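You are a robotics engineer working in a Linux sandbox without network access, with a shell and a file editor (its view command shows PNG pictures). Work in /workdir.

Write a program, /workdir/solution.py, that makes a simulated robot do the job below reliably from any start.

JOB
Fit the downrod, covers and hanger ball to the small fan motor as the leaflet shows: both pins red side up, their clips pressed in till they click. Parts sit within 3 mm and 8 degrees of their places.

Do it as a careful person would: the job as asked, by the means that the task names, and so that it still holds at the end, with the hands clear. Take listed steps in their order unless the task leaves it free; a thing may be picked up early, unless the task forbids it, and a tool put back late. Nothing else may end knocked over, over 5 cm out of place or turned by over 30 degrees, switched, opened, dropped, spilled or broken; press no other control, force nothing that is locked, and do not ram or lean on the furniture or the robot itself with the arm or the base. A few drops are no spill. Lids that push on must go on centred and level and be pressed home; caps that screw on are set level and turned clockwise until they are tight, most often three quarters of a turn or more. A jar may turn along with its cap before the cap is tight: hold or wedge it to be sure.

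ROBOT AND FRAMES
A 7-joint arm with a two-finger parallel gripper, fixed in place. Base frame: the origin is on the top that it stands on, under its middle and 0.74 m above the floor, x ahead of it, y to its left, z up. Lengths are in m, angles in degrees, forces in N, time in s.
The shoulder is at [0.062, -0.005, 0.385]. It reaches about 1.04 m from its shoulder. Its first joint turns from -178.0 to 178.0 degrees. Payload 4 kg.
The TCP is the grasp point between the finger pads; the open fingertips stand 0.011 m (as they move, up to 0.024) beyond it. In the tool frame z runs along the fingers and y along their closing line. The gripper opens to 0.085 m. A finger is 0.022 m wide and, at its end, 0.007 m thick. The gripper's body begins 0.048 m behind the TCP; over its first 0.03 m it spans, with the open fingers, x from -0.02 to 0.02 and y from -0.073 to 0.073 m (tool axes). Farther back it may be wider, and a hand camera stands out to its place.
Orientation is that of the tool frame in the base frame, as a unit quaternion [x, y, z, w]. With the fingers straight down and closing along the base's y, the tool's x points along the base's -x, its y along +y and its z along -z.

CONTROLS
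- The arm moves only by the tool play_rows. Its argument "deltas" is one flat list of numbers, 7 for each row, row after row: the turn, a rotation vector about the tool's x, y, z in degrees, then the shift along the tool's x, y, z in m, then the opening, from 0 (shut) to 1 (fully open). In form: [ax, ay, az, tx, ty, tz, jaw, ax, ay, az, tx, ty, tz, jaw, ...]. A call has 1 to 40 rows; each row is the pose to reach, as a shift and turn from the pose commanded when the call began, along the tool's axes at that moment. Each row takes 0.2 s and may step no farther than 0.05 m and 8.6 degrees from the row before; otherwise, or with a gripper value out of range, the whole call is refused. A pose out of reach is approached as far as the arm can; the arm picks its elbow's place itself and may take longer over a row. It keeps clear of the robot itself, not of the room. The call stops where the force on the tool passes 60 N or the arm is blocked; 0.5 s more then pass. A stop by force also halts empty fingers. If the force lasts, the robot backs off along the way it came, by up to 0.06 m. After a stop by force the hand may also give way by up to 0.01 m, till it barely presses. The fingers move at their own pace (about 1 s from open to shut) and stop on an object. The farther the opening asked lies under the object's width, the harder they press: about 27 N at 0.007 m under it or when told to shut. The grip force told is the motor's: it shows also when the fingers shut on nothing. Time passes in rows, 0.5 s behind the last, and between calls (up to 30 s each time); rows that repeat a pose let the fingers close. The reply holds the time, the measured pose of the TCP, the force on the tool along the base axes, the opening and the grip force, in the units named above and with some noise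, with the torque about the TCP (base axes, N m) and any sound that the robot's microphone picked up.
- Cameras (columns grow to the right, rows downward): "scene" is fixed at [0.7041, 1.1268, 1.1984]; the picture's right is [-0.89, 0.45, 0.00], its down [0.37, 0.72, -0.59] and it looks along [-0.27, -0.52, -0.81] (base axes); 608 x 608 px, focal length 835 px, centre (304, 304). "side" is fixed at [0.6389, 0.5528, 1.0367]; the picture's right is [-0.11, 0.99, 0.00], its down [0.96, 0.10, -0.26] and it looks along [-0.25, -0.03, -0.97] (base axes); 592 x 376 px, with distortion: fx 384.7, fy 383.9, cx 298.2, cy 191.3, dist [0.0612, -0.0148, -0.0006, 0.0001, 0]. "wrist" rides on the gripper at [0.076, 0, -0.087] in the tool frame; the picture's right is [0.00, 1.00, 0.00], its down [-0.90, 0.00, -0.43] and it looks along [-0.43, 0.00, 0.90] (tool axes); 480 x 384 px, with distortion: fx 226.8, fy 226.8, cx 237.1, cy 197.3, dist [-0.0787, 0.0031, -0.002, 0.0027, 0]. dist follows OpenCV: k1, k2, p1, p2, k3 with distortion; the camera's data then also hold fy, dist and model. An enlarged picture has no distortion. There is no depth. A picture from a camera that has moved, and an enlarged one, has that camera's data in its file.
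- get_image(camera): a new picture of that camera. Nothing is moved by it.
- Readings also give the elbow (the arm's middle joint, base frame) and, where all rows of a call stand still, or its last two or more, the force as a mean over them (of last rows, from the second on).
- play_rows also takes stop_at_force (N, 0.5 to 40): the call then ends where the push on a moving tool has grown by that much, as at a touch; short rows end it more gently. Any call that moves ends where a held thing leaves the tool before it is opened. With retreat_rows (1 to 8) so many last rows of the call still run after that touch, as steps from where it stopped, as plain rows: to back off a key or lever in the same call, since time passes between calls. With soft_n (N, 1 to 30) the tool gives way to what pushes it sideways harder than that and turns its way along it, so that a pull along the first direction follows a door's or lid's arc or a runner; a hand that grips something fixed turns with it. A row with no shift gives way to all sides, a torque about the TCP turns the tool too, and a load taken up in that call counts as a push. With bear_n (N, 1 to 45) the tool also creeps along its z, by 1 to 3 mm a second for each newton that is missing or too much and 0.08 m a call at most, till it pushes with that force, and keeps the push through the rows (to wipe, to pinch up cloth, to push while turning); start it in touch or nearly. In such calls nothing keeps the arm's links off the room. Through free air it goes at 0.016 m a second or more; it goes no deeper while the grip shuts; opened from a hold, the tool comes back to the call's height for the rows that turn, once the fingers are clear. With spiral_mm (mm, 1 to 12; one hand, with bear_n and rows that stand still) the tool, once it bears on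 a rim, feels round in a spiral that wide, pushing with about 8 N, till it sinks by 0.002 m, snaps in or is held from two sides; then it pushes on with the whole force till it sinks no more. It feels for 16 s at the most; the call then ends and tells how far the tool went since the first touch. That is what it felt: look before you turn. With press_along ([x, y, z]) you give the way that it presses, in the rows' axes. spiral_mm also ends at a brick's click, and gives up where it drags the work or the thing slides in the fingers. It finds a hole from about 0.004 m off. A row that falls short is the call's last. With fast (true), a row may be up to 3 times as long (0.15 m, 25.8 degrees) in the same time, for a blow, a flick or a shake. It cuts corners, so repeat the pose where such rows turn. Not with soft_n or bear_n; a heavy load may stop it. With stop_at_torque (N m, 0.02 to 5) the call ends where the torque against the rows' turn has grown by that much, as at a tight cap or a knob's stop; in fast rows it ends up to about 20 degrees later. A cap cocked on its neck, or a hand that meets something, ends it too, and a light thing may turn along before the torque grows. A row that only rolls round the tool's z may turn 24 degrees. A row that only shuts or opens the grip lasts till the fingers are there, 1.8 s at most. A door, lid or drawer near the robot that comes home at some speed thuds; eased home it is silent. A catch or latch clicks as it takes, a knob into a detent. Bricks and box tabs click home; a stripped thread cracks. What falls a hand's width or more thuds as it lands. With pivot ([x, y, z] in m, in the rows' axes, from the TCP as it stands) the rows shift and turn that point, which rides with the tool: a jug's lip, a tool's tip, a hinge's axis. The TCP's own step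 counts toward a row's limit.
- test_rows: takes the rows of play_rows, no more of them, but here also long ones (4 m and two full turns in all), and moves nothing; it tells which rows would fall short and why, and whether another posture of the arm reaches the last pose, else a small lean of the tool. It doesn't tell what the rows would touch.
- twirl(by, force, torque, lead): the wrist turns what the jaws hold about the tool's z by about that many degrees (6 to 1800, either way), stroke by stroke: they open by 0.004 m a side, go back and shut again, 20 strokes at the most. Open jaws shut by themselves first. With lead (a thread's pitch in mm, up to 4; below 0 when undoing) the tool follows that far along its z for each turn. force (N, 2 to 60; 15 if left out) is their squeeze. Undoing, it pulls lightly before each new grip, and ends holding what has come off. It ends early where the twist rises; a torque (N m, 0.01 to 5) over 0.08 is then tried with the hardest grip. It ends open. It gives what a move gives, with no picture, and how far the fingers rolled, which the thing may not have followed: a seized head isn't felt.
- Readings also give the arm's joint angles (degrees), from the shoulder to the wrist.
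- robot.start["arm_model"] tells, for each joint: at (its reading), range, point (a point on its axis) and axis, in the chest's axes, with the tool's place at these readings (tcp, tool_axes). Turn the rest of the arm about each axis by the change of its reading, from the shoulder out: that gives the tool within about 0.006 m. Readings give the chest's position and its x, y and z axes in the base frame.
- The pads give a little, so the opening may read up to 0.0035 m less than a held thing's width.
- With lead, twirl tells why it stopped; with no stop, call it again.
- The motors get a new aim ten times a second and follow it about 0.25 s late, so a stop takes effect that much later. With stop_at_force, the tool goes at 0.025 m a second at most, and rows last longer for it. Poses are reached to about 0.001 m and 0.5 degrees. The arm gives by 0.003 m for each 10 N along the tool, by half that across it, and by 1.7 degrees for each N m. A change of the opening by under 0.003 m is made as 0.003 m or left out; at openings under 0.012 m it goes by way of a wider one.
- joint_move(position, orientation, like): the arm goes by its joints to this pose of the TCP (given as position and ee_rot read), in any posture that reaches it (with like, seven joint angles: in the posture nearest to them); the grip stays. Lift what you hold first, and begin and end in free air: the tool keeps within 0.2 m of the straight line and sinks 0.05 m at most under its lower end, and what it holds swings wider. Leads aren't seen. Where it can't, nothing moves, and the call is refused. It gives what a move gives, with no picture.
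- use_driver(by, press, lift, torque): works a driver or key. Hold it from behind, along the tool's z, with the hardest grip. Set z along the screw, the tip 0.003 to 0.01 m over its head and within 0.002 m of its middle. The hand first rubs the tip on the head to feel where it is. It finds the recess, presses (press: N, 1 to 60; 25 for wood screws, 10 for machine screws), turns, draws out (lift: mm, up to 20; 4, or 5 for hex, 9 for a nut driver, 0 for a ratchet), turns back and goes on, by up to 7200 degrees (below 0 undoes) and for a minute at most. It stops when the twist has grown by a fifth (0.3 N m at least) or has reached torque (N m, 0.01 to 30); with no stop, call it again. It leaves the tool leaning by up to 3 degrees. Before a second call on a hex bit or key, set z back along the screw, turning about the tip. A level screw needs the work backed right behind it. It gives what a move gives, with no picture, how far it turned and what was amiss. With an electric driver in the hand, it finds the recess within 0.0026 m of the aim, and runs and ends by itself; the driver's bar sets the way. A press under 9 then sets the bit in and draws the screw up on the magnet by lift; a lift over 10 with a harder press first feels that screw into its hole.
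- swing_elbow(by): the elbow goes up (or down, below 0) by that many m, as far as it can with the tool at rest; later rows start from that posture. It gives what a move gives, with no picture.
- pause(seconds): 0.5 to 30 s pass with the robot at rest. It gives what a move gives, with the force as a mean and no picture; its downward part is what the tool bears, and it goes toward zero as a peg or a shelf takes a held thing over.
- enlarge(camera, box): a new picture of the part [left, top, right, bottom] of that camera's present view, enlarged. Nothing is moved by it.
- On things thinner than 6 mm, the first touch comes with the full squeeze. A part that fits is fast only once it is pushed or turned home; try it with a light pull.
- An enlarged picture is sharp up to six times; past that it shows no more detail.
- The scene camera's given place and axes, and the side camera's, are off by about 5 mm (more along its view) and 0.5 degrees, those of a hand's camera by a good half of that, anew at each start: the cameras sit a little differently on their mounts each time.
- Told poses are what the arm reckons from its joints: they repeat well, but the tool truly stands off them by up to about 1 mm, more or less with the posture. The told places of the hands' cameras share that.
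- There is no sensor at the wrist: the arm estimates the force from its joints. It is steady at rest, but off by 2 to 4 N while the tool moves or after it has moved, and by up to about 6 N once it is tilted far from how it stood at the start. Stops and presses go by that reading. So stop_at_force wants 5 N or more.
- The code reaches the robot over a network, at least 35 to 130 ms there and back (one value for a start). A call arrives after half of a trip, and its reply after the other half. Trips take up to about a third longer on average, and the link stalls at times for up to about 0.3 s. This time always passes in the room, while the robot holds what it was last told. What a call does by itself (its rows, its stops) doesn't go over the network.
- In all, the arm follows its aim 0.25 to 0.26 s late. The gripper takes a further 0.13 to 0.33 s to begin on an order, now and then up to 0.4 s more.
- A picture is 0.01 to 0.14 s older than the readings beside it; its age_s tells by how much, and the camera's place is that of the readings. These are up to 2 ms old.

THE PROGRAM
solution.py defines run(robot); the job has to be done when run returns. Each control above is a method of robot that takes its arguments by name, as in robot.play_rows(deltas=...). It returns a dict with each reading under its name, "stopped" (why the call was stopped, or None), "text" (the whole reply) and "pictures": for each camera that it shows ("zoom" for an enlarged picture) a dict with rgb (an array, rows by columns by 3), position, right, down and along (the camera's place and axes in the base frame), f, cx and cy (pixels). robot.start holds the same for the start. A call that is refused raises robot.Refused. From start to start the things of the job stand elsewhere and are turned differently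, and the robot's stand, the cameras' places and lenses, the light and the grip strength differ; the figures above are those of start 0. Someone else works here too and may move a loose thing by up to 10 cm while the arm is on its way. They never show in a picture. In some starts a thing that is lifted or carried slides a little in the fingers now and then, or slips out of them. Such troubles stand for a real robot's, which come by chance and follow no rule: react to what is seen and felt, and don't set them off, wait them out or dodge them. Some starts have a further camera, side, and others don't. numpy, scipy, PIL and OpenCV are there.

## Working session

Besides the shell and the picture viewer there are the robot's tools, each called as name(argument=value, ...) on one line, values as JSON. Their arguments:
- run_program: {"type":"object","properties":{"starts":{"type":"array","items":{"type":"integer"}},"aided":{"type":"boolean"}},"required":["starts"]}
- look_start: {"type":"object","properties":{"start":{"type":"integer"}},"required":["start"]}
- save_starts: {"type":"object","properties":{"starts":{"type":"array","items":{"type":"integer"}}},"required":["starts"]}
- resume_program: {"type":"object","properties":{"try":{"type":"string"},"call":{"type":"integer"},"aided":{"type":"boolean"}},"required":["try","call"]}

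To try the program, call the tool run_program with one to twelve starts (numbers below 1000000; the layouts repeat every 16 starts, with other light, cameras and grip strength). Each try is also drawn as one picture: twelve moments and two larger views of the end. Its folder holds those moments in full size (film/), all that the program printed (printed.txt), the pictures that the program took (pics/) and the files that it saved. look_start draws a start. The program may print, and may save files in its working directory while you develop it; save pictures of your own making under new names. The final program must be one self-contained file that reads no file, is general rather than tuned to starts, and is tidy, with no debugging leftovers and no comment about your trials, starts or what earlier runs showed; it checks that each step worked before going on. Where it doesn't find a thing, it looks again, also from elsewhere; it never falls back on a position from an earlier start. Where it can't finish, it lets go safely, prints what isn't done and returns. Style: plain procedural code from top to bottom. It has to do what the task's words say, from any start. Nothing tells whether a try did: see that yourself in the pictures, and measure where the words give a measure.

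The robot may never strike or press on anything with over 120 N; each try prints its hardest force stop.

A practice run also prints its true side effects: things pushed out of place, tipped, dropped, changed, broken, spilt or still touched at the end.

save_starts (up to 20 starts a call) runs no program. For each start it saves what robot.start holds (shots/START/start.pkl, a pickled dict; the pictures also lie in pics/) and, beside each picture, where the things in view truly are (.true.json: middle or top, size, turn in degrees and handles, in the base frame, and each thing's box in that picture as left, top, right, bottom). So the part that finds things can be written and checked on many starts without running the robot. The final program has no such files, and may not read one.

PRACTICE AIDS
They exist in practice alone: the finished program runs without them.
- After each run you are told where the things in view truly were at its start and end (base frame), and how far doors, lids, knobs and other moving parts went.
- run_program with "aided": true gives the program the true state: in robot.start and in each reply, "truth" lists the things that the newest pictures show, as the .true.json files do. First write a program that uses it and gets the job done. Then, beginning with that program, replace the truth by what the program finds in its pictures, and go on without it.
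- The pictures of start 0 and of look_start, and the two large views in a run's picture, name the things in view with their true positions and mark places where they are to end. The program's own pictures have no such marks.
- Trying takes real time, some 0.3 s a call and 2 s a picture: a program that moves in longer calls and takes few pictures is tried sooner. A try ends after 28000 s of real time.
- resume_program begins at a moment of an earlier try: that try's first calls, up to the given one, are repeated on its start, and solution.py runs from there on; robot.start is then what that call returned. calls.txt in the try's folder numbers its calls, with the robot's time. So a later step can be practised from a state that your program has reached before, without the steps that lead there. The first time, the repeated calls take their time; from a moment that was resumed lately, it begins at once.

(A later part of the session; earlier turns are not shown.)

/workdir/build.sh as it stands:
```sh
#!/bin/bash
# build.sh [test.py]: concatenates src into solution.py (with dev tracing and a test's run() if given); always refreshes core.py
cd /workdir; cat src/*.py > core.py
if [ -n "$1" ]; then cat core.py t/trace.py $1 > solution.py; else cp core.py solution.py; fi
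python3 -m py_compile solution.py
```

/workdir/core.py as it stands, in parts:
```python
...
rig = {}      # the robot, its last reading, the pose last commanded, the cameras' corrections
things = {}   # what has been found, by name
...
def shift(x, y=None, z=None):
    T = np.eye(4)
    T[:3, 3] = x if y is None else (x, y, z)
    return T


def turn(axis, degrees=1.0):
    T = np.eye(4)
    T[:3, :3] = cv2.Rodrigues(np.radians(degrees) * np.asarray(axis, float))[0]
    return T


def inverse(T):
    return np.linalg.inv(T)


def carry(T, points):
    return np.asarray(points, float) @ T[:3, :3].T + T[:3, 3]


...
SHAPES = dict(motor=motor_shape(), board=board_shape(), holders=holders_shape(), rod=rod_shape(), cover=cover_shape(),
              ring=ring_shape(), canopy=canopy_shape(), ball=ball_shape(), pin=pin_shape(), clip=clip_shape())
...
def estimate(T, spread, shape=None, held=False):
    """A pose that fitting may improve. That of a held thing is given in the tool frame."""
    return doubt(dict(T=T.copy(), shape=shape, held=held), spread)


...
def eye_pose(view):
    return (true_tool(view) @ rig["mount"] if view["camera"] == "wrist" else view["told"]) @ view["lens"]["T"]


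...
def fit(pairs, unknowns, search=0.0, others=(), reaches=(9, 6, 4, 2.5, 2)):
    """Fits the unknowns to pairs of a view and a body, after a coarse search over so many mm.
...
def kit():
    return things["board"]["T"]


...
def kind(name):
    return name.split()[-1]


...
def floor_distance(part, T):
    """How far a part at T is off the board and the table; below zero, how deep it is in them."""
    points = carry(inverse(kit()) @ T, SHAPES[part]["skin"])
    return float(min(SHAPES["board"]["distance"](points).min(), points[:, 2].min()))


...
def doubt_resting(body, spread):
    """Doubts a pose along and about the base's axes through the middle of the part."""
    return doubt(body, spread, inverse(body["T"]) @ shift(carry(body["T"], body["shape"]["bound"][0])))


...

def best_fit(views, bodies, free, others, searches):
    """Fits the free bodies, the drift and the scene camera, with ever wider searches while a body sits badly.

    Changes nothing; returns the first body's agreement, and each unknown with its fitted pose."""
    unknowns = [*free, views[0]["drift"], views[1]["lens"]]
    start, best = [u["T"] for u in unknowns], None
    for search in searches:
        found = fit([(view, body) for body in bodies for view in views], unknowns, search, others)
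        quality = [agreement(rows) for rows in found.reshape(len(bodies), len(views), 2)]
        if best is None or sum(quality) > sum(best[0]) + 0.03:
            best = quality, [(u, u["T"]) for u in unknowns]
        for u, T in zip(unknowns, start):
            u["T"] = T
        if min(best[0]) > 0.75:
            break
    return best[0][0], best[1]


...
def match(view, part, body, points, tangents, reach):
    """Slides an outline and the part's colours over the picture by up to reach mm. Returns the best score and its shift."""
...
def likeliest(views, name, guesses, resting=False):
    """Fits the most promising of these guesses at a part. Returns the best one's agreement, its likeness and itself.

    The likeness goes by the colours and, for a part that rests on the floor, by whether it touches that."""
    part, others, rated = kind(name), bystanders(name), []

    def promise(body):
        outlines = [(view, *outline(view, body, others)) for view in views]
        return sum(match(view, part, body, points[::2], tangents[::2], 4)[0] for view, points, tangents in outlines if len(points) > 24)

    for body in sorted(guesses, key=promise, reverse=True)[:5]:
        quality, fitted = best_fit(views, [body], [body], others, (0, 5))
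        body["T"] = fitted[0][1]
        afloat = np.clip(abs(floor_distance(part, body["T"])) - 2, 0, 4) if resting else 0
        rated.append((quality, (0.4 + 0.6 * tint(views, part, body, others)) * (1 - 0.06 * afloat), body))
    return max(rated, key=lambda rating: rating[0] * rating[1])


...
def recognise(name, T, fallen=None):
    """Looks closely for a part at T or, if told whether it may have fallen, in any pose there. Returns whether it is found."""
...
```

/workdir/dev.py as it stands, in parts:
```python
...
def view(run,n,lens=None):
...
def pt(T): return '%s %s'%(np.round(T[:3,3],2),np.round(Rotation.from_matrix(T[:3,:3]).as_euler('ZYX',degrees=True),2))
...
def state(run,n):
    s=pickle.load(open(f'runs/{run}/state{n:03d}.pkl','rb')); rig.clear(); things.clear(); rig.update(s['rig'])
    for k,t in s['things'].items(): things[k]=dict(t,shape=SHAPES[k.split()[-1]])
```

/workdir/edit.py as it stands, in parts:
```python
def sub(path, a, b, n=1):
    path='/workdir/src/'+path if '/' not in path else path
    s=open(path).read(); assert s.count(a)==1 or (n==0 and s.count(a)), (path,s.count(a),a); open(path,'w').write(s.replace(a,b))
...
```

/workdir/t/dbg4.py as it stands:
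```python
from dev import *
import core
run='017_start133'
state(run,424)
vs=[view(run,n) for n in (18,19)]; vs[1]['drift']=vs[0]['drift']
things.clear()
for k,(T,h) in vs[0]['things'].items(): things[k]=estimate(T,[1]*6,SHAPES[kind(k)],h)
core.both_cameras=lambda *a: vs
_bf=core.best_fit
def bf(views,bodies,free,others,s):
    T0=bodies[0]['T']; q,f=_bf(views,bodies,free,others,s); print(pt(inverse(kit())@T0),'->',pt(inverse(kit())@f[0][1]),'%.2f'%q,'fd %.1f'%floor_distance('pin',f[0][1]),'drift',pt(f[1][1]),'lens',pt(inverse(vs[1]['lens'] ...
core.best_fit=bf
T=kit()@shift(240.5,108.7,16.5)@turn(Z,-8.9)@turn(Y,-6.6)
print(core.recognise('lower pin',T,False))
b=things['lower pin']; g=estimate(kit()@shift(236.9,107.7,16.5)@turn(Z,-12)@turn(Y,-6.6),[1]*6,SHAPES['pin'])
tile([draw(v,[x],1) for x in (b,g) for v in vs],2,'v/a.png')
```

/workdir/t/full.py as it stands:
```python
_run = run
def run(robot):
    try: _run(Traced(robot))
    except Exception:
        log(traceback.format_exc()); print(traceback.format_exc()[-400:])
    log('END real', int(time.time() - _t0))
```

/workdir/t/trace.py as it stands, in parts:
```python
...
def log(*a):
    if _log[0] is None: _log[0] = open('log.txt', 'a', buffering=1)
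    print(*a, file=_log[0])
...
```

View /workdir/v/a.png

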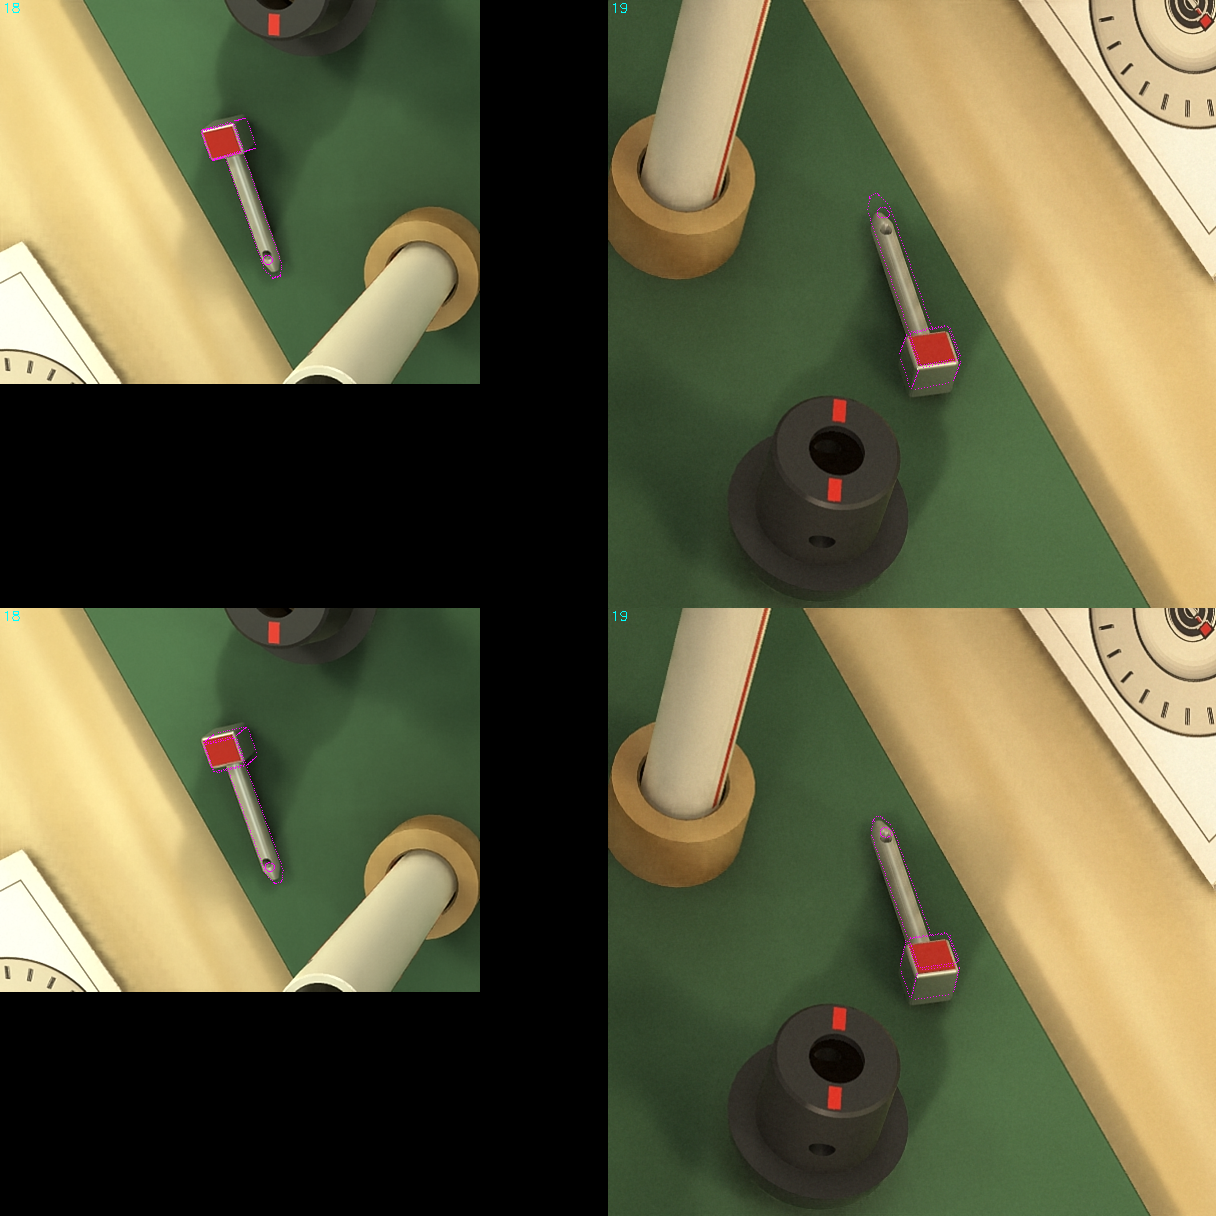

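```bash
cd /workdir && sed -i 's/^vs=\[view(run,n) for n in (18,19)\]/LENS=rig["lens"]; vs=[view(run,n,LENS) for n in (18,19)]/' t/dbg4.py && python3 -m t.dbg4; grep -a -E "SCENE|CALIBRATE" runs/017_start13*/log.txt; grep -a -E "LIKELIEST" runs/017_start133/log.txt | head
```

```text
[238.84 109.5   16.44] [-8.93  2.34 -0.01] -> [238.49 108.43  16.22] [-11.87  -4.53  -1.27] 0.77 fd 0.1 drift [-0.   -0.24 -0.36] [ 0.02 -0.02  0.04] lens [-0.31  0.11  0.72] [ 0.01 -0.    0.  ]
[238.67 110.44  16.51] [-8.93 -6.6  -0.01] -> [238.49 108.75  15.42] [-12.21  -5.98  -0.57] 0.76 fd -0.7 drift [-0.05 -0.26 -0.21] [ 0.   -0.02  0.04] lens [-0.37  0.13  0.61] [0.02 0.   0.  ]
[238.71 108.16  17.85] [-8.93 10.29 -0.01] -> [237.99 106.41  19.21] [-9.36  2.71  1.03] 0.83 fd 2.6 drift [0.25 0.02 0.14] [ 0.03  0.03 -0.02] lens [-0.19 -0.04  0.36] [-0.07  0.02  0.02]
[238.39 113.95   7.32] [-8.93 -6.6  -0.01] -> [236.53 110.5    8.11] [-11.23  -3.46  -0.69] 0.93 fd -8.0 drift [-0.72  0.57 -0.2 ] [-0.06 -0.09 -0.06] lens [ 0.02  0.72 -1.15] [ 0.03  0.04 -0.02]
[238.47 109.59  20.5 ] [ -8.92 -12.56  -0.01] -> [238.64 106.64  17.55] [-8.5  -8.13 -1.12] 0.71 fd 0.0 drift [0.17 0.15 0.09] [-0.    0.03 -0.02] lens [-0.32 -0.11 -0.19] [-0.07  0.03  0.02]
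True
runs/017_start130/log.txt:CALIBRATE [[0.86, 1.0], [0.76, 0.92], [0.88, 1.0], [0.93, 0.91], [0.92, 0.91]] [-0.4  1.8  2.5] [0.  0.  0.3]
runs/017_start130/log.txt:SCENE [[0.85, 0.72], [0.82, 0.89]] [1.4 2.  6.7] [ 0.1 -0.1 -0.3]
runs/017_start131/log.txt:CALIBRATE [[0.92, 1.0], [0.95, 0.93], [0.95, 0.97], [0.97, 0.91], [0.99, 0.91]] [-0.1  0.3 -2.8] [-0.1 -0.3  0.2]
runs/017_start131/log.txt:SCENE [[0.86, 0.73], [0.8, 0.99]] [-7.2 -0.6  0.6] [ 0.2 -0.1  0.1]
runs/017_start132/log.txt:CALIBRATE [[0.9, 1.0], [0.86, 0.92], [0.87, 0.98], [0.96, 0.91], [0.98, 0.91]] [1.4 2.8 2.1] [ 0.1 -0.   0.3]
runs/017_start132/log.txt:SCENE [[0.91, 0.74], [0.93, 0.9]] [-1.5  3.2  4.9] [-0.5 -0.1 -0.2]
runs/017_start133/log.txt:CALIBRATE [[0.95, 1.0], [0.93, 0.92], [0.94, 0.95], [0.99, 0.91], [0.95, 0.91]] [ 2.2  0.4 -2.2] [-0.   0.1  0.5]
runs/017_start133/log.txt:SCENE [[0.89, 0.71], [0.92, 0.73]] [-5.5 -1.  -2.2] [-0.   0.1  0. ]
runs/017_start134/log.txt:CALIBRATE [[0.94, 1.0], [0.98, 0.92], [0.97, 0.94], [0.97, 0.91], [0.99, 0.91]] [ 1.1  1.4 -2.2] [-0.1  0.1  0.2]
runs/017_start134/log.txt:SCENE [[0.94, 0.71], [0.94, 0.92]] [-0.4  5.7 -0.6] [ 0.2  0.3 -0.1]
runs/017_start135/log.txt:CALIBRATE [[0.92, 1.0], [0.94, 0.92], [0.9, 0.98], [0.97, 0.91], [0.93, 0.91]] [ 1.4 -2.5  3.6] [0.1 0.1 0.3]
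runs/017_start135/log.txt:SCENE [[0.8, 0.73], [0.87, 0.99]] [-1.   1.3  0.5] [0.  0.1 0.3]
runs/017_start136/log.txt:CALIBRATE [[0.91, 1.0], [0.87, 0.93], [0.9, 0.98], [0.96, 0.91], [0.98, 0.91]] [ 0.9  1.1 -1.9] [-0.1  0.   0.1]
runs/017_start136/log.txt:SCENE [[0.79, 0.72], [0.82, 0.91]] [ -0.7  -0.1 -11.3] [ 0.1  0.2 -0.1]
runs/017_start137/log.txt:CALIBRATE [[0.92, 1.0], [0.93, 0.93], [0.9, 1.0], [0.98, 0.91], [0.92, 0.91]] [-0.8 -1.6 -5.8] [0.1 0.1 0.2]
runs/017_start137/log.txt:SCENE [[0.67, 0.72], [0.81, 0.96]] [ 4.1  3.  -9.4] [0.4 0.3 0.2]
LIKELIEST cover of 4 q 0.86 colour 0.99 [350.4 -94.    8.8] [-44.9  -0.1   0. ] cpu 1
LIKELIEST rod of 1 q 0.98 colour 1.00 [175.8  65.1   8.7] [23.8 -0.1 -0.2] cpu 0
LIKELIEST ball of 48 q 0.94 colour 0.97 [275.9  55.6   9.5] [150.1  -0.   -0.1] cpu 2
LIKELIEST lower pin of 28 q 0.94 colour 0.92 [237.1 109.8   9.6] [-12.1  -5.7  -0.9] cpu 2
LIKELIEST upper pin of 28 q 0.82 colour 0.91 [238.  106.5  18.8] [-9.5  2.2  1.3] cpu 2
LIKELIEST canopy of 1 q 0.92 colour 1.00 [-230.    62.5    8.7] [-44.9   0.2   0. ] cpu 0
LIKELIEST ring of 1 q 0.94 colour 1.00 [-400.3   -7.9   -0. ] [-44.9  -0.2  -0.1] cpu 0
LIKELIEST lower pin of 36 q 0.85 colour 0.87 [-0.5 -0.1 -0.7] [-0.1  0.4 -0.6] cpu 2
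LIKELIEST lower pin of 16 q 0.91 colour 0.97 [  82.2 -156.1   16.4] [-85.2  -6.6   0.6] cpu 2
LIKELIEST lower pin of 36 q 0.85 colour 0.90 [-0.5 -0.  -0.1] [-0.1  0.6 -0.2] cpu 3
```

```bash
cd /workdir && cat > t/dbg5.py <<'EOF'
from dev import *
import core
run='017_start133'
state(run,424); LENS=rig['lens']
for ids,name in (((18,19),'pin'),):
  vs=[view(run,n,LENS) for n in ids]; vs[1]['drift']=vs[0]['drift']
  things.clear()
  for k,(T,h) in vs[0]['things'].items(): things[k]=estimate(T,[1]*6,SHAPES[kind(k)],h)
  print('eyes',[carry(inverse(kit()),eye_pose(v)[:3,3]) for v in vs])
  for i in (0,1):
    b=doubt_resting(dict(T=kit()@shift(238,108.5,16)@turn(Z,-12)@turn(Y,-5.8),shape=SHAPES['pin'],held=False),[3,3,.01,1,1,8])
    print(i,fit([(vs[i],b)],[b],5),pt(inverse(kit())@b['T']))
  for s in (0,5):
    b=doubt_resting(dict(T=kit()@shift(238,108.5,16)@turn(Z,-12)@turn(Y,-5.8),shape=SHAPES['pin'],held=False),[3,3,2,2,2,8])
    q,f=best_fit(vs,[b],[b],[],(s,)); print(s,q,pt(inverse(kit())@f[0][1]))
  for i in (0,1):
    for n in ('rod','ball'):
      b=doubt_resting(dict(things[n]),[3,3,.01,.01,.01,8]); b['T']=shift(0,0,9-b['T'][2,3])@b['T']; doubt_resting(b,[3,3,.01,.01,.01,8])
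      print(i,n,fit([(vs[i],b)],[b],3),pt(inverse(kit())@b['T']))
EOF
python3 -m t.dbg5
```

```text
eyes [array([236.5 , -55.33, 455.19]), array([ 740.4 , -373.24, 1194.34])]
0 [[0.95 1.  ]] [238.49 107.81  16.15] [-12.36  -6.34  -0.27]
1 [[0.96 1.  ]] [238.32 106.68  16.05] [-12.55  -5.96  -0.05]
0 0.9483622171669663 [238.16 107.61  15.51] [-12.38  -6.11  -1.  ]
5 0.9483907430968103 [238.15 107.61  15.51] [-12.4   -6.12  -0.86]
0 rod [[0.93 0.97]] [176.12  65.67   8.82] [25.95 -0.1  -0.16]
0 ball [[0.95 0.47]] [276.32  56.25   8.82] [150.28  -0.04  -0.15]
1 rod [[0.85 0.58]] [172.88  67.13   8.82] [24.64 -0.1  -0.16]
1 ball [[0.89 1.  ]] [275.55  55.18   8.83] [149.91  -0.04  -0.15]
```

```bash
cd /workdir && python3 - <<'EOF'
from edit import *
sub('g_find.py','def best_fit(views, bodies, free, others, searches):','def best_fit(views, bodies, free, others, searches, enough=0.75):')
sub('g_find.py','if min(best[0]) > 0.75:','if min(best[0]) > enough:')
sub('g_find.py','best_fit(views, [body], [body], others, (0, 5))','best_fit(views, [body], [body], others, (0, 5), enough=0.9)')
EOF
./build.sh t/full.py; cat > t/smoke.py <<'EOF'
# offline re-run of all recognitions of some runs on their stored views
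import sys,re
from dev import *
import core,glob
for run in sys.argv[1:]:
  state(run,int(sorted(glob.glob(f'runs/{run}/state*.pkl'))[0][-7:-4])); LENS=rig['lens']
  L=open(f'runs/{run}/log.txt').read().split('\n')
  for i,l in enumerate(L):
    if l.startswith('RECOGNISE') and 'None' not in l:
        ids=[int(x.split()[1]) for x in L[i-8:i] if x.startswith('   view')][-2:]
        vs=[view(run,n,LENS) for n in ids]; vs[1]['drift']=vs[0]['drift']
        things.clear()
        for k,(T,h) in vs[0]['things'].items(): things[k]=estimate(T,[1]*6,SHAPES[kind(k)],h)
        core.both_cameras=lambda *a: vs
        name,old,fallen=re.match(r'RECOGNISE (.*?) (True|False) (True|False)',l).groups(); nums=[float(x) for x in re.findall(r'-?\d+\.\d*',l)][:6]
        T=shift(nums[:3]); T[:3,:3]=Rotation.from_euler('ZYX',nums[3:],degrees=True).as_matrix()
        r=core.recognise(name,kit()@T,fallen=='True')
        if 'pin' in name or str(r)!=old: print(run[-3:],ids[0],name,old,L[i-1].split(' q ')[-1][:70],'->',r,*((pt((inverse(kit())@things[name]['T'])), '%.2f fd %.1f'%(things[name]['quality'],floor_distance(kind(name),things[name]['T']))) if r else ''))
EOF
(python3 -m t.smoke 017_start{128,129,130,131,132,133} > /tmp/sa.txt 2>&1 &); python3 -m t.smoke 017_start{134,135,136,137,140,143} > /tmp/sb.txt 2>&1; sleep 10; cat /tmp/sa.txt /tmp/sb.txt | sed -e 's/  */ /g' -e 's/colour//' -e 's/cpu.*->/->/'
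```

```text
128 18 lower pin True 0.89  0.95 [222.5 122. 14.7] [-143. -14. -1.2] -> True [222.33 121.8 15.17] [-143.01 -13.96 -1.22] 0.89 fd -0.7
128 20 upper pin True 0.89  0.97 [ 70.1 -190.4 14.9] [ 80.7 -18.9 -0.1] -> True [ 70.45 -190.04 14.46] [ 80.72 -18.96 -0.21] 0.89 fd -1.2
129 18 lower pin True 0.79  0.97 [304.2 -12.5 17.7] [49.6 -9.5 -1. ] -> True [304.2 -12.51 17.66] [49.57 -9.49 -1. ] 0.80 fd -0.8
129 20 upper pin True 0.92  0.95 [ -0.3 -150.9 16.9] [155.8 -5.8 -0.9] -> True [ -0.31 -150.95 16.91] [155.78 -5.82 -0.94] 0.92 fd 0.8
129 53 lower pin True 0.74  0.98 [ 104.4 -157.2 16.3] [-82.7 -6.9 0.8] -> True [ 104.33 -156.95 16.09] [-82.74 -7.06 0.89] 0.74 fd -0.7
129 200 upper pin True 0.71  0.97 [ 70.2 -130. 17.2] [142. -6.9 0.2] -> True [ 70.21 -130.03 17.18] [141.95 -6.63 0.19] 0.71 fd 0.7
130 18 lower pin True 0.86  0.88 [332.9 53.8 17.2] [99.8 -5.5 -0.2] -> True [333.37 53.95 16.65] [99.36 -5.2 0.9 ] 0.86 fd 0.6
130 25 upper pin True 0.84  0.87 [ -69. -139.7 16.5] [80.9 -6. -0.5] -> True [ -68.89 -139.63 16.64] [80.51 -5.6 0.39] 0.85 fd 0.6
130 57 lower pin True 0.92  0.95 [ 63.6 -144.8 16.3] [-159. -6.2 -2.3] -> True [ 63.12 -144.91 16.78] [-159. -6.06 -2.16] 0.92 fd 0.6
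131 18 lower pin True 0.92  0.91 [304.2 -6.1 17. ] [-9.3 -6. -0.4] -> True [304.24 -6.13 17.02] [-9.31 -5.99 -0.39] 0.92 fd 0.9
131 20 upper pin True 0.84  0.91 [ 80.1 -198.5 7. ] [ 2.3 -5.8 -1.2] -> True [ 80.11 -198.52 6.99] [ 2.25 -5.84 -1.2 ] 0.84 fd -0.1
131 59 lower pin True 0.93  0.97 [ 113.2 -132.7 16.1] [-43.7 -6.3 1.9] -> True [ 113.22 -132.74 16.06] [-43.72 -6.27 1.92] 0.93 fd -0.2
131 203 upper pin True 0.67  0.97 [ 93.8 -148.1 15.5] [-22.6 -6.4 -1.2] -> True [ 93.81 -148.21 15.59] [-22.04 -6.41 -0.68] 0.65 fd -0.8
132 18 lower pin True 0.91  0.92 [333. 100.1 15.9] [-89.7 -7.5 -0.1] -> True [333. 100.09 15.87] [-89.74 -7.55 -0.02] 0.91 fd -0.1
132 20 upper pin True 0.89  0.88 [ 82.3 -173. 16.7] [113.3 -11.4 -0.4] -> True [ 82.26 -172.99 16.66] [113.3 -11.41 -0.38] 0.89 fd 0.8
132 277 upper pin True 0.80  0.90 [271. 151.3 6.8] [-165.8 -6.9 -92.6] -> True [271.04 151.2 6.98] [-165.8 -6.97 -92.73] 0.80 fd -0.8
133 18 lower pin True 0.94  0.92 [237.1 109.8 9.6] [-12.1 -5.7 -0.9] -> True [238.18 107.66 15.54] [-12.46 -6.15 -0.57] 0.96 fd -0.7
133 20 upper pin True 0.82  0.91 [238. 106.5 18.8] [-9.5 2.2 1.3] -> False
133 53 lower pin True 0.91  0.97 [ 82.2 -156.1 16.4] [-85.2 -6.6 0.6] -> True [ 82.2 -156.12 16.41] [-85.21 -6.6 0.62] 0.91 fd -0.1
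133 187 upper pin True 0.91  0.95 [ 179.7 -203.7 7.4] [-33.4 10.4 -88.8] -> True [ 179.73 -203.69 7.39] [-33.42 10.37 -88.57] 0.91 fd -0.7
134 18 lower pin True 0.96  0.92 [197.3 22.7 16.1] [ 6.2 -6.4 -0.5] -> True [197.31 22.7 16.09] [ 6.23 -6.38 -0.53] 0.96 fd -0.3
134 20 upper pin False 0.54  0.66 [-141.6 -190.1 8.7] [-175.9 -9.4 -92.6] -> False
134 27 upper pin True 0.89  0.98 [ -6.3 -134.6 16.7] [153.7 -7.1 1. ] -> True [ -6.24 -134.55 16.7 ] [153.53 -6.62 0.56] 0.92 fd 0.2
134 59 lower pin True 0.95  0.95 [ 103.3 -137.1 15.7] [-84.1 -6. 0.6] -> True [ 103.27 -137.1 15.7 ] [-84.12 -5.99 0.63] 0.95 fd -0.4
134 206 upper pin True 0.91  0.93 [ 92.1 -153. 16.3] [-44.3 -6.2 1.4] -> True [ 92.12 -152.99 16.27] [-44.27 -6.23 1.43] 0.91 fd 0.0
135 20 lower pin True 0.90  0.91 [134.3 7.7 17. ] [164.1 -6. 1. ] -> True [134.26 7.77 16.9 ] [164.09 -5.83 1.09] 0.90 fd 0.8
135 22 upper pin True 0.72  0.92 [ 202.3 -101.4 18.1] [-124.4 -6.6 0.3] -> True [ 202.31 -101.36 18.08] [-124.34 -6.54 0.27] 0.73 fd 1.6
135 53 lower pin True 0.84  0.95 [ 69.9 -152.8 16.2] [-129.8 -6.3 -1.2] -> True [ 69.85 -152.82 16.18] [-129.85 -6.22 -1.16] 0.85 fd -0.1
136 18 lower pin True 0.74  0.94 [ 250.8 -195.5 10. ] [-90.1 18.1 -0.3] -> True [ 250.76 -195.46 9.96] [-90.13 18.12 -0.22] 0.74 fd -0.1
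136 20 upper pin False 0.52  0.64 [ -72.5 -199.1 13.8] [ 26.3 -10.3 89.6] -> False
136 26 upper pin False 0.52  0.77 [-334.4 -190.6 8.1] [-177.5 -10.4 95.9] -> False
136 29 upper pin True 0.84  0.97 [ 348. -146.8 16.6] [-129.6 -10. 0.1] -> True [ 348.05 -146.84 16.63] [-129.61 -10. 0.13] 0.84 fd 0.7
136 62 lower pin True 0.93  0.94 [ 67.7 -155.2 16.2] [-66. -6. 1.] -> True [ 67.62 -155. 16.1 ] [-66.05 -6.02 1.02] 0.93 fd -0.0
136 233 upper pin True 0.90  0.96 [ 94.8 -132.7 16.5] [34. -6.5 2. ] -> True [ 94.8 -132.72 16.5 ] [33.95 -6.54 2.28] 0.88 fd 0.0
137 18 lower pin False 0.59  0.85 [ -31.6 -184.2 20.5] [-176.2 -7.4 6.7] -> False
137 20 upper pin False 0.60  0.90 [ -35.2 -182.2 18.6] [-177.3 -6.6 2. ] -> False
137 27 lower pin True 0.88  0.97 [-106.5 -193.8 12.9] [-75.8 -0. 1.5] -> True [-106.54 -193.83 12.9 ] [-75.87 -0. 1.34] 0.88 fd 0.9
137 30 upper pin True 0.74  0.97 [ -36.7 -181. 17.2] [-177.1 -6.3 5.3] -> True [ -36.78 -181.02 17.19] [-177.16 -6.3 5.54] 0.73 fd 0.7
137 57 lower pin True 0.69  0.88 [ -92.7 -195. 11.5] [-76.7 4.3 92.2] -> True [ -92.73 -195.03 11.51] [-76.73 4.21 92.2 ] 0.69 fd 0.0
137 64 lower pin True 0.88  0.91 [ -33.3 -205.6 9.9] [-157.5 5.4 -177.9] -> True [ -33.26 -205.62 9.84] [-157.48 5.38 -177.9 ] 0.88 fd 1.6
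137 74 lower pin True 0.94  0.96 [ 89.8 -127.3 18.3] [ 61.4 -7. 179.8] -> True [ 89.78 -127.28 18.16] [ 61.45 -6.92 179.77] 0.93 fd 1.4
137 86 lower pin True 0.92  0.94 [ 81.8 -141.1 20.5] [ -2.1 89.8 -57.6] -> True [ 81.77 -141.13 20.55] [ -5.97 89.82 -61.47] 0.92 fd 0.5
137 96 lower pin True 0.89  0.97 [ 94.7 -132.2 16.6] [34.7 -6.6 0.5] -> True [ 94.56 -132.1 16.41] [35.06 -6.19 -1.16] 0.94 fd 0.2
140 20 lower pin True 0.90  0.94 [208.8 121.9 16.1] [99.4 -5.3 1.1] -> True [209.18 122.34 15.22] [99.54 -5.7 0.96] 0.89 fd -0.8
140 25 upper pin True 0.92  0.97 [ -40. -136.8 15.8] [-3.9 -6.3 0.5] -> True [ -40.05 -136.81 15.85] [-3.89 -6.26 0.47] 0.92 fd -0.4
140 57 lower pin True 0.85  0.97 [131.9 -71.5 16.9] [35.4 -5.9 0.3] -> True [132.06 -71.79 17.31] [32.63 -6.63 -0.91] 0.78 fd 0.8
140 198 upper pin True 0.74  0.97 [ -71.5 -127.4 16.4] [52.7 -6.6 -0.9] -> True [ -71.62 -127.5 16.64] [52.29 -6.58 -1.1 ] 0.74 fd 0.1
143 18 lower pin True 0.92  0.90 [ 258.6 -123.8 16. ] [-88. -5.2 3.7] -> True [ 258.56 -123.81 16.02] [-87.99 -5.21 3.72] 0.91 fd -0.3
143 20 upper pin True 0.94  0.89 [ 258.3 -183.3 16. ] [ 65.1 -19.2 -0.1] -> True [ 258.34 -183.55 15.96] [ 64.79 -18.4 0.93] 0.94 fd 0.2
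143 57 lower pin True 0.94  0.97 [ 114.8 -112.1 15.9] [30.3 -6.1 -0.1] -> True [ 114.85 -112.13 15.89] [30.27 -6.13 -0.12] 0.94 fd -0.3
143 198 upper pin True 0.91  0.91 [ 95.1 -147.6 16.2] [-30.8 -5.9 -0.4] -> True [ 95.1 -147.59 16.23] [-30.84 -5.92 0.58] 0.89 fd 0.2
```

```bash
cd /workdir && ./build.sh t/full.py && rm -rf src_019 src_018 && cp -r src src_019
```

```text
(no output)
```

run_program(starts=[154,155,157,158,160,162,164,165,167,169,172,175])

```text
start 154: the program ran to its end; ended at 774 s after 580 calls; force stops 0; side effects: none; picture: runs/019_start154/film.png
truly, at the start (base frame, m): short downrod middle [0.624, 0.388, 0.085], turned 70.0 degrees; cross pin middle [0.771, 0.169, 0.011], turned -86.0 degrees; coupling cover middle [0.867, 0.318, 0.053], turned -4.0 degrees; trim ring middle [0.561, -0.02, 0.014], turned 142.0 degrees; white canopy middle [0.355, 0.076, 0.035], turned 45.0 degrees; hanger ball middle [0.701, 0.451, 0.035], turned 15.0 degrees; cross pin middle [0.599, 0.072, 0.014], turned -160.0 degrees; spring clip middle [0.48, -0.006, 0.034], turned 45.0 degrees; spring clip middle [0.523, 0.037, 0.034], turned 45.0 degrees; downrod leaflet middle [0.348, 0.371, 0.133], turned 44.0 degrees; small fan motor middle [0.546, 0.218, 0.066], turned 45.0 degrees; green kit board middle [0.567, 0.197, 0.017], turned 45.0 degrees
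truly, at the end (base frame, m): short downrod middle [0.546, 0.218, 0.167], turned 45.0 degrees; cross pin middle [0.546, 0.218, 0.227], turned 45.0 degrees; coupling cover middle [0.546, 0.218, 0.126], turned 12.0 degrees; trim ring middle [0.546, 0.219, 0.149], turned 173.0 degrees; white canopy middle [0.546, 0.218, 0.181], turned 148.0 degrees; hanger ball middle [0.546, 0.218, 0.22], turned 45.0 degrees; cross pin middle [0.546, 0.218, 0.107], turned 45.0 degrees; spring clip middle [0.529, 0.206, 0.237], turned 45.0 degrees; small fan motor middle [0.546, 0.218, 0.066], turned 45.0 degrees; green kit board middle [0.567, 0.197, 0.017], turned 45.0 degrees; downrod leaflet middle [0.348, 0.371, 0.133], turned 44.0 degrees

start 155: the program ran to its end; ended at 872 s after 656 calls; force stops 0; side effects: none; picture: runs/019_start155/film.png
truly, at the start (base frame, m): short downrod middle [0.217, 0.615, 0.085], turned 115.0 degrees; cross pin middle [0.45, 0.42, 0.014], turned 179.0 degrees; coupling cover middle [0.383, 0.773, 0.053], turned -88.0 degrees; trim ring middle [0.468, 0.322, 0.014], turned -14.0 degrees; white canopy middle [0.275, 0.238, 0.035], turned -142.0 degrees; hanger ball middle [0.227, 0.715, 0.035], turned 60.0 degrees; cross pin middle [0.467, 0.536, 0.013], turned -23.0 degrees; spring clip middle [0.394, 0.236, 0.034], turned 90.0 degrees; spring clip middle [0.394, 0.296, 0.034], turned 90.0 degrees; downrod leaflet middle [-0.002, 0.464, 0.133], turned 83.0 degrees; small fan motor middle [0.282, 0.44, 0.066], turned 90.0 degrees; green kit board middle [0.312, 0.44, 0.017], turned 90.0 degrees
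truly, at the end (base frame, m): short downrod middle [0.282, 0.44, 0.167], turned 90.0 degrees; cross pin middle [0.282, 0.44, 0.227], turned 91.0 degrees; coupling cover middle [0.282, 0.44, 0.126], turned -90.0 degrees; trim ring middle [0.283, 0.441, 0.149], turned 15.0 degrees; white canopy middle [0.282, 0.441, 0.181], turned 159.0 degrees; hanger ball middle [0.282, 0.44, 0.22], turned 91.0 degrees; cross pin middle [0.282, 0.441, 0.107], turned 90.0 degrees; spring clip middle [0.279, 0.42, 0.237], turned 89.0 degrees; small fan motor middle [0.282, 0.44, 0.066], turned 90.0 degrees; green kit board middle [0.312, 0.44, 0.017], turned 90.0 degrees; downrod leaflet middle [-0.002, 0.464, 0.133], turned 83.0 degrees

start 157: the program ran to its end; ended at 1003 s after 738 calls; force stops 0; side effects: none; picture: runs/019_start157/film.png
truly, at the start (base frame, m): short downrod middle [0.588, 0.352, 0.085], turned 70.0 degrees; cross pin middle [0.648, 0.09, 0.014], turned -49.0 degrees; coupling cover middle [0.813, 0.324, 0.053], turned 55.0 degrees; trim ring middle [0.566, 0.014, 0.014], turned 125.0 degrees; white canopy middle [0.344, 0.073, 0.035], turned -137.0 degrees; hanger ball middle [0.666, 0.416, 0.035], turned 15.0 degrees; cross pin middle [0.641, 0.319, 0.014], turned 101.0 degrees
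truly, at the end (base frame, m): short downrod middle [0.511, 0.183, 0.167], turned 44.0 degrees; cross pin middle [0.512, 0.183, 0.227], turned 44.0 degrees; coupling cover middle [0.511, 0.183, 0.126], turned 43.0 degrees; trim ring middle [0.511, 0.182, 0.149], turned 118.0 degrees; white canopy middle [0.511, 0.183, 0.181], turned -18.0 degrees; hanger ball middle [0.511, 0.182, 0.22], turned 44.0 degrees; cross pin middle [0.511, 0.183, 0.107], turned 45.0 degrees; spring clip middle [0.495, 0.171, 0.237], turned 44.0 degrees; small fan motor middle [0.511, 0.183, 0.066], turned 45.0 degrees; green kit board middle [0.532, 0.161, 0.017], turned 45.0 degrees; downrod leaflet middle [0.334, 0.41, 0.133], turned 47.0 degrees
Trying again: the arm found no clear way.
Trying again: the ball does not slide home.

start 158: the program ran to its end; ended at 766 s after 571 calls; force stops 0; side effects: none; picture: runs/019_start158/film.png
truly, at the start (base frame, m): short downrod middle [0.615, -0.217, 0.085], turned 25.0 degrees; cross pin middle [0.703, -0.476, 0.01], turned 137.0 degrees; coupling cover middle [0.737, -0.385, 0.053], turned -76.0 degrees; trim ring middle [0.234, -0.46, 0.014], turned -5.0 degrees; white canopy middle [0.234, -0.239, 0.035], turned 98.0 degrees; hanger ball middle [0.715, -0.227, 0.035], turned -30.0 degrees; cross pin middle [0.516, -0.415, 0.014], turned -2.0 degrees; spring clip middle [0.295, -0.394, 0.034], turned 0.0 degrees; downrod leaflet middle [0.469, -0.011, 0.133], turned -3.0 degrees; small fan motor middle [0.44, -0.282, 0.066], turned 0.0 degrees; green kit board middle [0.44, -0.312, 0.017], turned 0.0 degrees
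truly, at the end (base frame, m): short downrod middle [0.44, -0.281, 0.167], turned 0.0 degrees; cross pin middle [0.439, -0.282, 0.227], turned 1.0 degrees; coupling cover middle [0.439, -0.281, 0.126], turned -62.0 degrees; trim ring middle [0.439, -0.281, 0.149], turned 55.0 degrees; white canopy middle [0.439, -0.281, 0.181], turned -172.0 degrees; hanger ball middle [0.439, -0.281, 0.22], turned 1.0 degrees; cross pin middle [0.44, -0.282, 0.107], turned 0.0 degrees; spring clip middle [0.419, -0.279, 0.237], turned 0.0 degrees; small fan motor middle [0.44, -0.282, 0.066], turned 0.0 degrees; green kit board middle [0.44, -0.312, 0.017], turned 0.0 degrees; downrod leaflet middle [0.469, -0.011, 0.133], turned -3.0 degrees

start 160: the program ran to its end; ended at 767 s after 574 calls; force stops 0; side effects: none; picture: runs/019_start160/film.png
truly, at the start (base frame, m): short downrod middle [0.217, 0.665, 0.085], turned 115.0 degrees; cross pin middle [0.151, 0.723, 0.012], turned -53.0 degrees; coupling cover middle [0.302, 0.675, 0.053], turned 2.0 degrees; trim ring middle [0.382, 0.227, 0.014], turned -148.0 degrees; white canopy middle [0.219, 0.284, 0.035], turned -157.0 degrees; hanger ball middle [0.227, 0.765, 0.035], turned 60.0 degrees; cross pin middle [0.487, 0.557, 0.01], turned 171.0 degrees; spring clip middle [0.394, 0.284, 0.034], turned 90.0 degrees; spring clip middle [0.394, 0.344, 0.034], turned 90.0 degrees; small fan motor middle [0.282, 0.49, 0.066], turned 90.0 degrees; green kit board middle [0.312, 0.49, 0.017], turned 90.0 degrees; downrod leaflet middle [0.002, 0.454, 0.133], turned 88.0 degrees
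truly, at the end (base frame, m): short downrod middle [0.282, 0.49, 0.167], turned 91.0 degrees; cross pin middle [0.282, 0.49, 0.107], turned 91.0 degrees; coupling cover middle [0.282, 0.49, 0.126], turned 3.0 degrees; trim ring middle [0.281, 0.49, 0.149], turned 167.0 degrees; white canopy middle [0.281, 0.49, 0.181], turned -51.0 degrees; hanger ball middle [0.282, 0.49, 0.22], turned 92.0 degrees; cross pin middle [0.282, 0.49, 0.227], turned 92.0 degrees; spring clip middle [0.28, 0.47, 0.237], turned 89.0 degrees; small fan motor middle [0.282, 0.49, 0.066], turned 90.0 degrees; green kit board middle [0.312, 0.49, 0.017], turned 90.0 degrees; downrod leaflet middle [0.002, 0.454, 0.133], turned 88.0 degrees

start 162: the program ran to its end; ended at 763 s after 587 calls; force stops 0; side effects: none; picture: runs/019_start162/film.png
truly, at the start (base frame, m): short downrod middle [0.385, -0.183, 0.085], turned -155.0 degrees; cross pin middle [0.222, -0.157, 0.014], turned -80.0 degrees; coupling cover middle [0.367, 0.004, 0.053], turned -107.0 degrees; trim ring middle [0.884, 0.056, 0.014], turned 13.0 degrees; white canopy middle [0.782, -0.199, 0.035], turned -85.0 degrees; hanger ball middle [0.285, -0.173, 0.035], turned 150.0 degrees; cross pin middle [0.629, 0.037, 0.014], turned -99.0 degrees; spring clip middle [0.704, -0.006, 0.034], turned -180.0 degrees; downrod leaflet middle [0.59, -0.391, 0.133], turned 178.0 degrees; small fan motor middle [0.56, -0.118, 0.066], turned 180.0 degrees; green kit board middle [0.56, -0.088, 0.017], turned 180.0 degrees
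truly, at the end (base frame, m): short downrod middle [0.56, -0.118, 0.167], turned 180.0 degrees; cross pin middle [0.559, -0.118, 0.107], turned -180.0 degrees; coupling cover middle [0.56, -0.119, 0.126], turned 163.0 degrees; trim ring middle [0.56, -0.119, 0.149], turned -1.0 degrees; white canopy middle [0.56, -0.119, 0.181], turned -86.0 degrees; hanger ball middle [0.56, -0.118, 0.22], turned 180.0 degrees; cross pin middle [0.559, -0.118, 0.227], turned 180.0 degrees; spring clip middle [0.579, -0.121, 0.237], turned 180.0 degrees; small fan motor middle [0.56, -0.118, 0.066], turned -180.0 degrees; green kit board middle [0.56, -0.088, 0.017], turned -180.0 degrees; downrod leaflet middle [0.59, -0.391, 0.133], turned 178.0 degrees

start 164: the program ran to its end; ended at 895 s after 695 calls; force stops 0; side effects: none; picture: runs/019_start164/film.png
truly, at the start (base frame, m): short downrod middle [0.588, 0.352, 0.085], turned 70.0 degrees; cross pin middle [0.663, 0.5, 0.014], turned -45.0 degrees; coupling cover middle [0.776, 0.198, 0.053], turned -172.0 degrees; trim ring middle [0.542, -0.068, 0.012], turned -85.0 degrees; white canopy middle [0.332, -0.085, 0.035], turned 135.0 degrees; hanger ball middle [0.666, 0.416, 0.035], turned 15.0 degrees; cross pin middle [0.704, 0.112, 0.013], turned 158.0 degrees; small fan motor middle [0.51, 0.183, 0.066], turned 45.0 degrees
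truly, at the end (base frame, m): short downrod middle [0.509, 0.181, 0.167], turned 45.0 degrees; cross pin middle [0.509, 0.181, 0.227], turned 46.0 degrees; coupling cover middle [0.51, 0.181, 0.126], turned -172.0 degrees; trim ring middle [0.51, 0.182, 0.149], turned -69.0 degrees; white canopy middle [0.51, 0.181, 0.181], turned -74.0 degrees; hanger ball middle [0.509, 0.181, 0.22], turned 45.0 degrees; cross pin middle [0.509, 0.181, 0.107], turned 45.0 degrees; spring clip middle [0.492, 0.169, 0.237], turned 45.0 degrees; small fan motor middle [0.509, 0.181, 0.066], turned 45.0 degrees; green kit board middle [0.531, 0.161, 0.017], turned 45.0 degrees; downrod leaflet middle [0.305, 0.38, 0.133], turned 49.0 degrees
Trying again: the lower pin does not slide home.

start 165: the program ran to its end; ended at 2031 s after 1112 calls; force stops 0; side effects: none; picture: runs/019_start165/film.png
truly, at the start (base frame, m): short downrod middle [0.588, 0.281, 0.085], turned 70.0 degrees; cross pin middle [0.589, 0.347, 0.014], turned 33.0 degrees; coupling cover middle [0.824, 0.292, 0.053], turned 8.0 degrees; trim ring middle [0.232, -0.176, 0.005], turned 54.0 degrees; white canopy middle [0.303, -0.006, 0.035], turned -169.0 degrees; hanger ball middle [0.666, 0.345, 0.035], turned 15.0 degrees; cross pin middle [0.765, 0.092, 0.011], turned 10.0 degrees; spring clip middle [0.445, -0.112, 0.034], turned 45.0 degrees; spring clip middle [0.487, -0.069, 0.034], turned 45.0 degrees; small fan motor middle [0.511, 0.112, 0.066], turned 45.0 degrees; downrod leaflet middle [0.333, 0.325, 0.133], turned 49.0 degrees; green kit board middle [0.532, 0.091, 0.017], turned 45.0 degrees
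truly, at the end (base frame, m): short downrod middle [0.511, 0.112, 0.167], turned 45.0 degrees; cross pin middle [0.511, 0.112, 0.107], turned 45.0 degrees; coupling cover middle [0.512, 0.112, 0.126], turned -23.0 degrees; trim ring middle [0.512, 0.112, 0.149], turned -128.0 degrees; white canopy middle [0.512, 0.112, 0.181], turned -51.0 degrees; hanger ball middle [0.511, 0.112, 0.22], turned 45.0 degrees; cross pin middle [0.666, 0.069, 0.036], turned -45.0 degrees; spring clip middle [0.445, -0.112, 0.034], turned 45.0 degrees; small fan motor middle [0.511, 0.112, 0.066], turned 45.0 degrees; green kit board middle [0.532, 0.09, 0.017], turned 45.0 degrees
Trying again: the fingers did not close on the upper pin.
Trying again: the upper pin is not seen where it was.
Stopped: there is no way to take the upper pin. Not fitted: upper pin, upper clip.

start 167: the program ran to its end; ended at 941 s after 663 calls; force stops 0; side effects: none; picture: runs/019_start167/film.png
truly, at the start (base frame, m): short downrod middle [0.217, 0.615, 0.085], turned 115.0 degrees; cross pin middle [0.278, 0.588, 0.014], turned -106.0 degrees; coupling cover middle [0.47, 0.771, 0.051], turned 128.0 degrees; trim ring middle [0.481, 0.341, 0.012], turned -15.0 degrees; white canopy middle [0.318, 0.097, 0.035], turned -140.0 degrees; hanger ball middle [0.227, 0.715, 0.035], turned 60.0 degrees; cross pin middle [0.369, 0.649, 0.014], turned -32.0 degrees; downrod leaflet middle [0.006, 0.464, 0.133], turned 85.0 degrees; small fan motor middle [0.282, 0.44, 0.066], turned 90.0 degrees; green kit board middle [0.312, 0.44, 0.017], turned 90.0 degrees
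truly, at the end (base frame, m): short downrod middle [0.282, 0.44, 0.167], turned 88.0 degrees; cross pin middle [0.282, 0.44, 0.107], turned 89.0 degrees; coupling cover middle [0.282, 0.439, 0.126], turned 130.0 degrees; trim ring middle [0.282, 0.44, 0.149], turned 16.0 degrees; white canopy middle [0.281, 0.44, 0.181], turned -6.0 degrees; hanger ball middle [0.282, 0.44, 0.22], turned 88.0 degrees; cross pin middle [0.282, 0.44, 0.227], turned 88.0 degrees; spring clip middle [0.278, 0.42, 0.237], turned 87.0 degrees; small fan motor middle [0.282, 0.44, 0.066], turned 90.0 degrees; green kit board middle [0.312, 0.44, 0.017], turned 90.0 degrees; downrod leaflet middle [0.006, 0.464, 0.133], turned 85.0 degrees
Trying again: the canopy is not seen where it was.

start 169: the program ran to its end; ended at 917 s after 635 calls; force stops 0; side effects: none; picture: runs/019_start169/film.png
truly, at the start (base frame, m): short downrod middle [0.588, 0.352, 0.085], turned 70.0 degrees; cross pin middle [0.622, 0.039, 0.014], turned -137.0 degrees; coupling cover middle [0.825, 0.349, 0.053], turned 66.0 degrees; trim ring middle [0.499, -0.078, 0.014], turned 12.0 degrees; white canopy middle [0.339, 0.073, 0.035], turned -35.0 degrees; hanger ball middle [0.666, 0.416, 0.035], turned 15.0 degrees; cross pin middle [0.556, -0.021, 0.012], turned -31.0 degrees
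truly, at the end (base frame, m): short downrod middle [0.511, 0.183, 0.167], turned 45.0 degrees; cross pin middle [0.51, 0.183, 0.107], turned 45.0 degrees; coupling cover middle [0.511, 0.182, 0.126], turned 55.0 degrees; trim ring middle [0.511, 0.181, 0.149], turned 101.0 degrees; white canopy middle [0.511, 0.181, 0.181], turned 85.0 degrees; hanger ball middle [0.51, 0.183, 0.22], turned 44.0 degrees; cross pin middle [0.511, 0.183, 0.227], turned 45.0 degrees; spring clip middle [0.494, 0.171, 0.237], turned 43.0 degrees; small fan motor middle [0.51, 0.183, 0.066], turned 45.0 degrees; green kit board middle [0.532, 0.161, 0.017], turned 45.0 degrees; downrod leaflet middle [0.32, 0.391, 0.133], turned 34.0 degrees
Trying again: the lower pin slipped out of the fingers.
Trying again: the cover slipped out of the fingers.

start 172: the program ran to its end; ended at 917 s after 639 calls; force stops 0; side effects: none; picture: runs/019_start172/film.png
truly, at the start (base frame, m): short downrod middle [0.402, 0.143, 0.085], turned -110.0 degrees; cross pin middle [0.404, 0.088, 0.014], turned -35.0 degrees; coupling cover middle [0.269, 0.34, 0.053], turned 136.0 degrees; trim ring middle [0.33, 0.441, 0.012], turned 18.0 degrees; white canopy middle [0.658, 0.407, 0.035], turned 48.0 degrees; hanger ball middle [0.324, 0.079, 0.035], turned -165.0 degrees; cross pin middle [0.423, 0.448, 0.014], turned -139.0 degrees; spring clip middle [0.545, 0.536, 0.034], turned -135.0 degrees; spring clip middle [0.503, 0.494, 0.034], turned -135.0 degrees; small fan motor middle [0.479, 0.312, 0.066], turned -135.0 degrees; green kit board middle [0.458, 0.334, 0.017], turned -135.0 degrees
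truly, at the end (base frame, m): short downrod middle [0.479, 0.312, 0.167], turned -135.0 degrees; cross pin middle [0.479, 0.312, 0.107], turned -135.0 degrees; coupling cover middle [0.479, 0.312, 0.126], turned 47.0 degrees; trim ring middle [0.478, 0.312, 0.149], turned -42.0 degrees; white canopy middle [0.478, 0.312, 0.181], turned 30.0 degrees; hanger ball middle [0.479, 0.312, 0.22], turned -134.0 degrees; cross pin middle [0.479, 0.312, 0.227], turned -134.0 degrees; spring clip middle [0.496, 0.325, 0.237], turned -135.0 degrees; small fan motor middle [0.479, 0.312, 0.066], turned -135.0 degrees; green kit board middle [0.458, 0.334, 0.017], turned -135.0 degrees; downrod leaflet middle [0.653, 0.105, 0.133], turned -130.0 degrees

start 175: the program ran to its end; ended at 1143 s after 816 calls; force stops 0; side effects: none; picture: runs/019_start175/film.png
truly, at the start (base frame, m): short downrod middle [0.217, 0.615, 0.085], turned 115.0 degrees; cross pin middle [0.479, 0.691, 0.01], turned 155.0 degrees; coupling cover middle [0.455, 0.435, 0.053], turned 102.0 degrees; trim ring middle [0.237, 0.222, 0.014], turned 110.0 degrees; white canopy middle [0.278, 0.088, 0.035], turned 89.0 degrees; hanger ball middle [0.227, 0.715, 0.035], turned 60.0 degrees; cross pin middle [0.39, 0.697, 0.014], turned 2.0 degrees; small fan motor middle [0.282, 0.44, 0.066], turned 90.0 degrees; green kit board middle [0.312, 0.44, 0.017], turned 90.0 degrees; downrod leaflet middle [0.02, 0.475, 0.133], turned 93.0 degrees
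truly, at the end (base frame, m): short downrod middle [0.283, 0.44, 0.167], turned 91.0 degrees; cross pin middle [0.479, 0.691, 0.01], turned 155.0 degrees; coupling cover middle [0.455, 0.435, 0.053], turned 102.0 degrees; trim ring middle [0.237, 0.222, 0.014], turned 110.0 degrees; white canopy middle [0.278, 0.088, 0.035], turned 89.0 degrees; hanger ball middle [0.227, 0.715, 0.035], turned 60.0 degrees; cross pin middle [0.283, 0.442, 0.107], turned 91.0 degrees; spring clip middle [0.374, 0.292, 0.021], turned 43.0 degrees; teal t-shirt middle [0.27, -0.23, 0.022], its own corners (two of the hem, then the upper outer ends) [[0.321, -0.207, 0.003], [0.266, -0.236, 0.002], [0.238, -0.168, 0.001], [0.314, -0.345, 0.002]], the middle of its top edge [0.225, -0.265, 0.002], 22% lying open; small fan motor middle [0.283, 0.44, 0.066], turned 90.0 degrees
Trying again: the lower clip did not click.
Trying again: the fingers did not close on the lower clip.
Trying again: the fingers did not close on the lower clip.
Trying again: the fingers did not close on the lower clip.
Trying again: the lower clip did not click.
Trying again: the lower clip is not seen where it was.
Trying again: the lower clip is not seen where it was.
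Trying again: the lower clip did not click.
Trying again: the lower clip is not seen where it was.
Trying again: the lower clip is not seen where it was.
Stopped: the lower clip could not be fitted. Not fitted: lower clip, cover, ring, canopy, ball, upper pin, upper clip.
```

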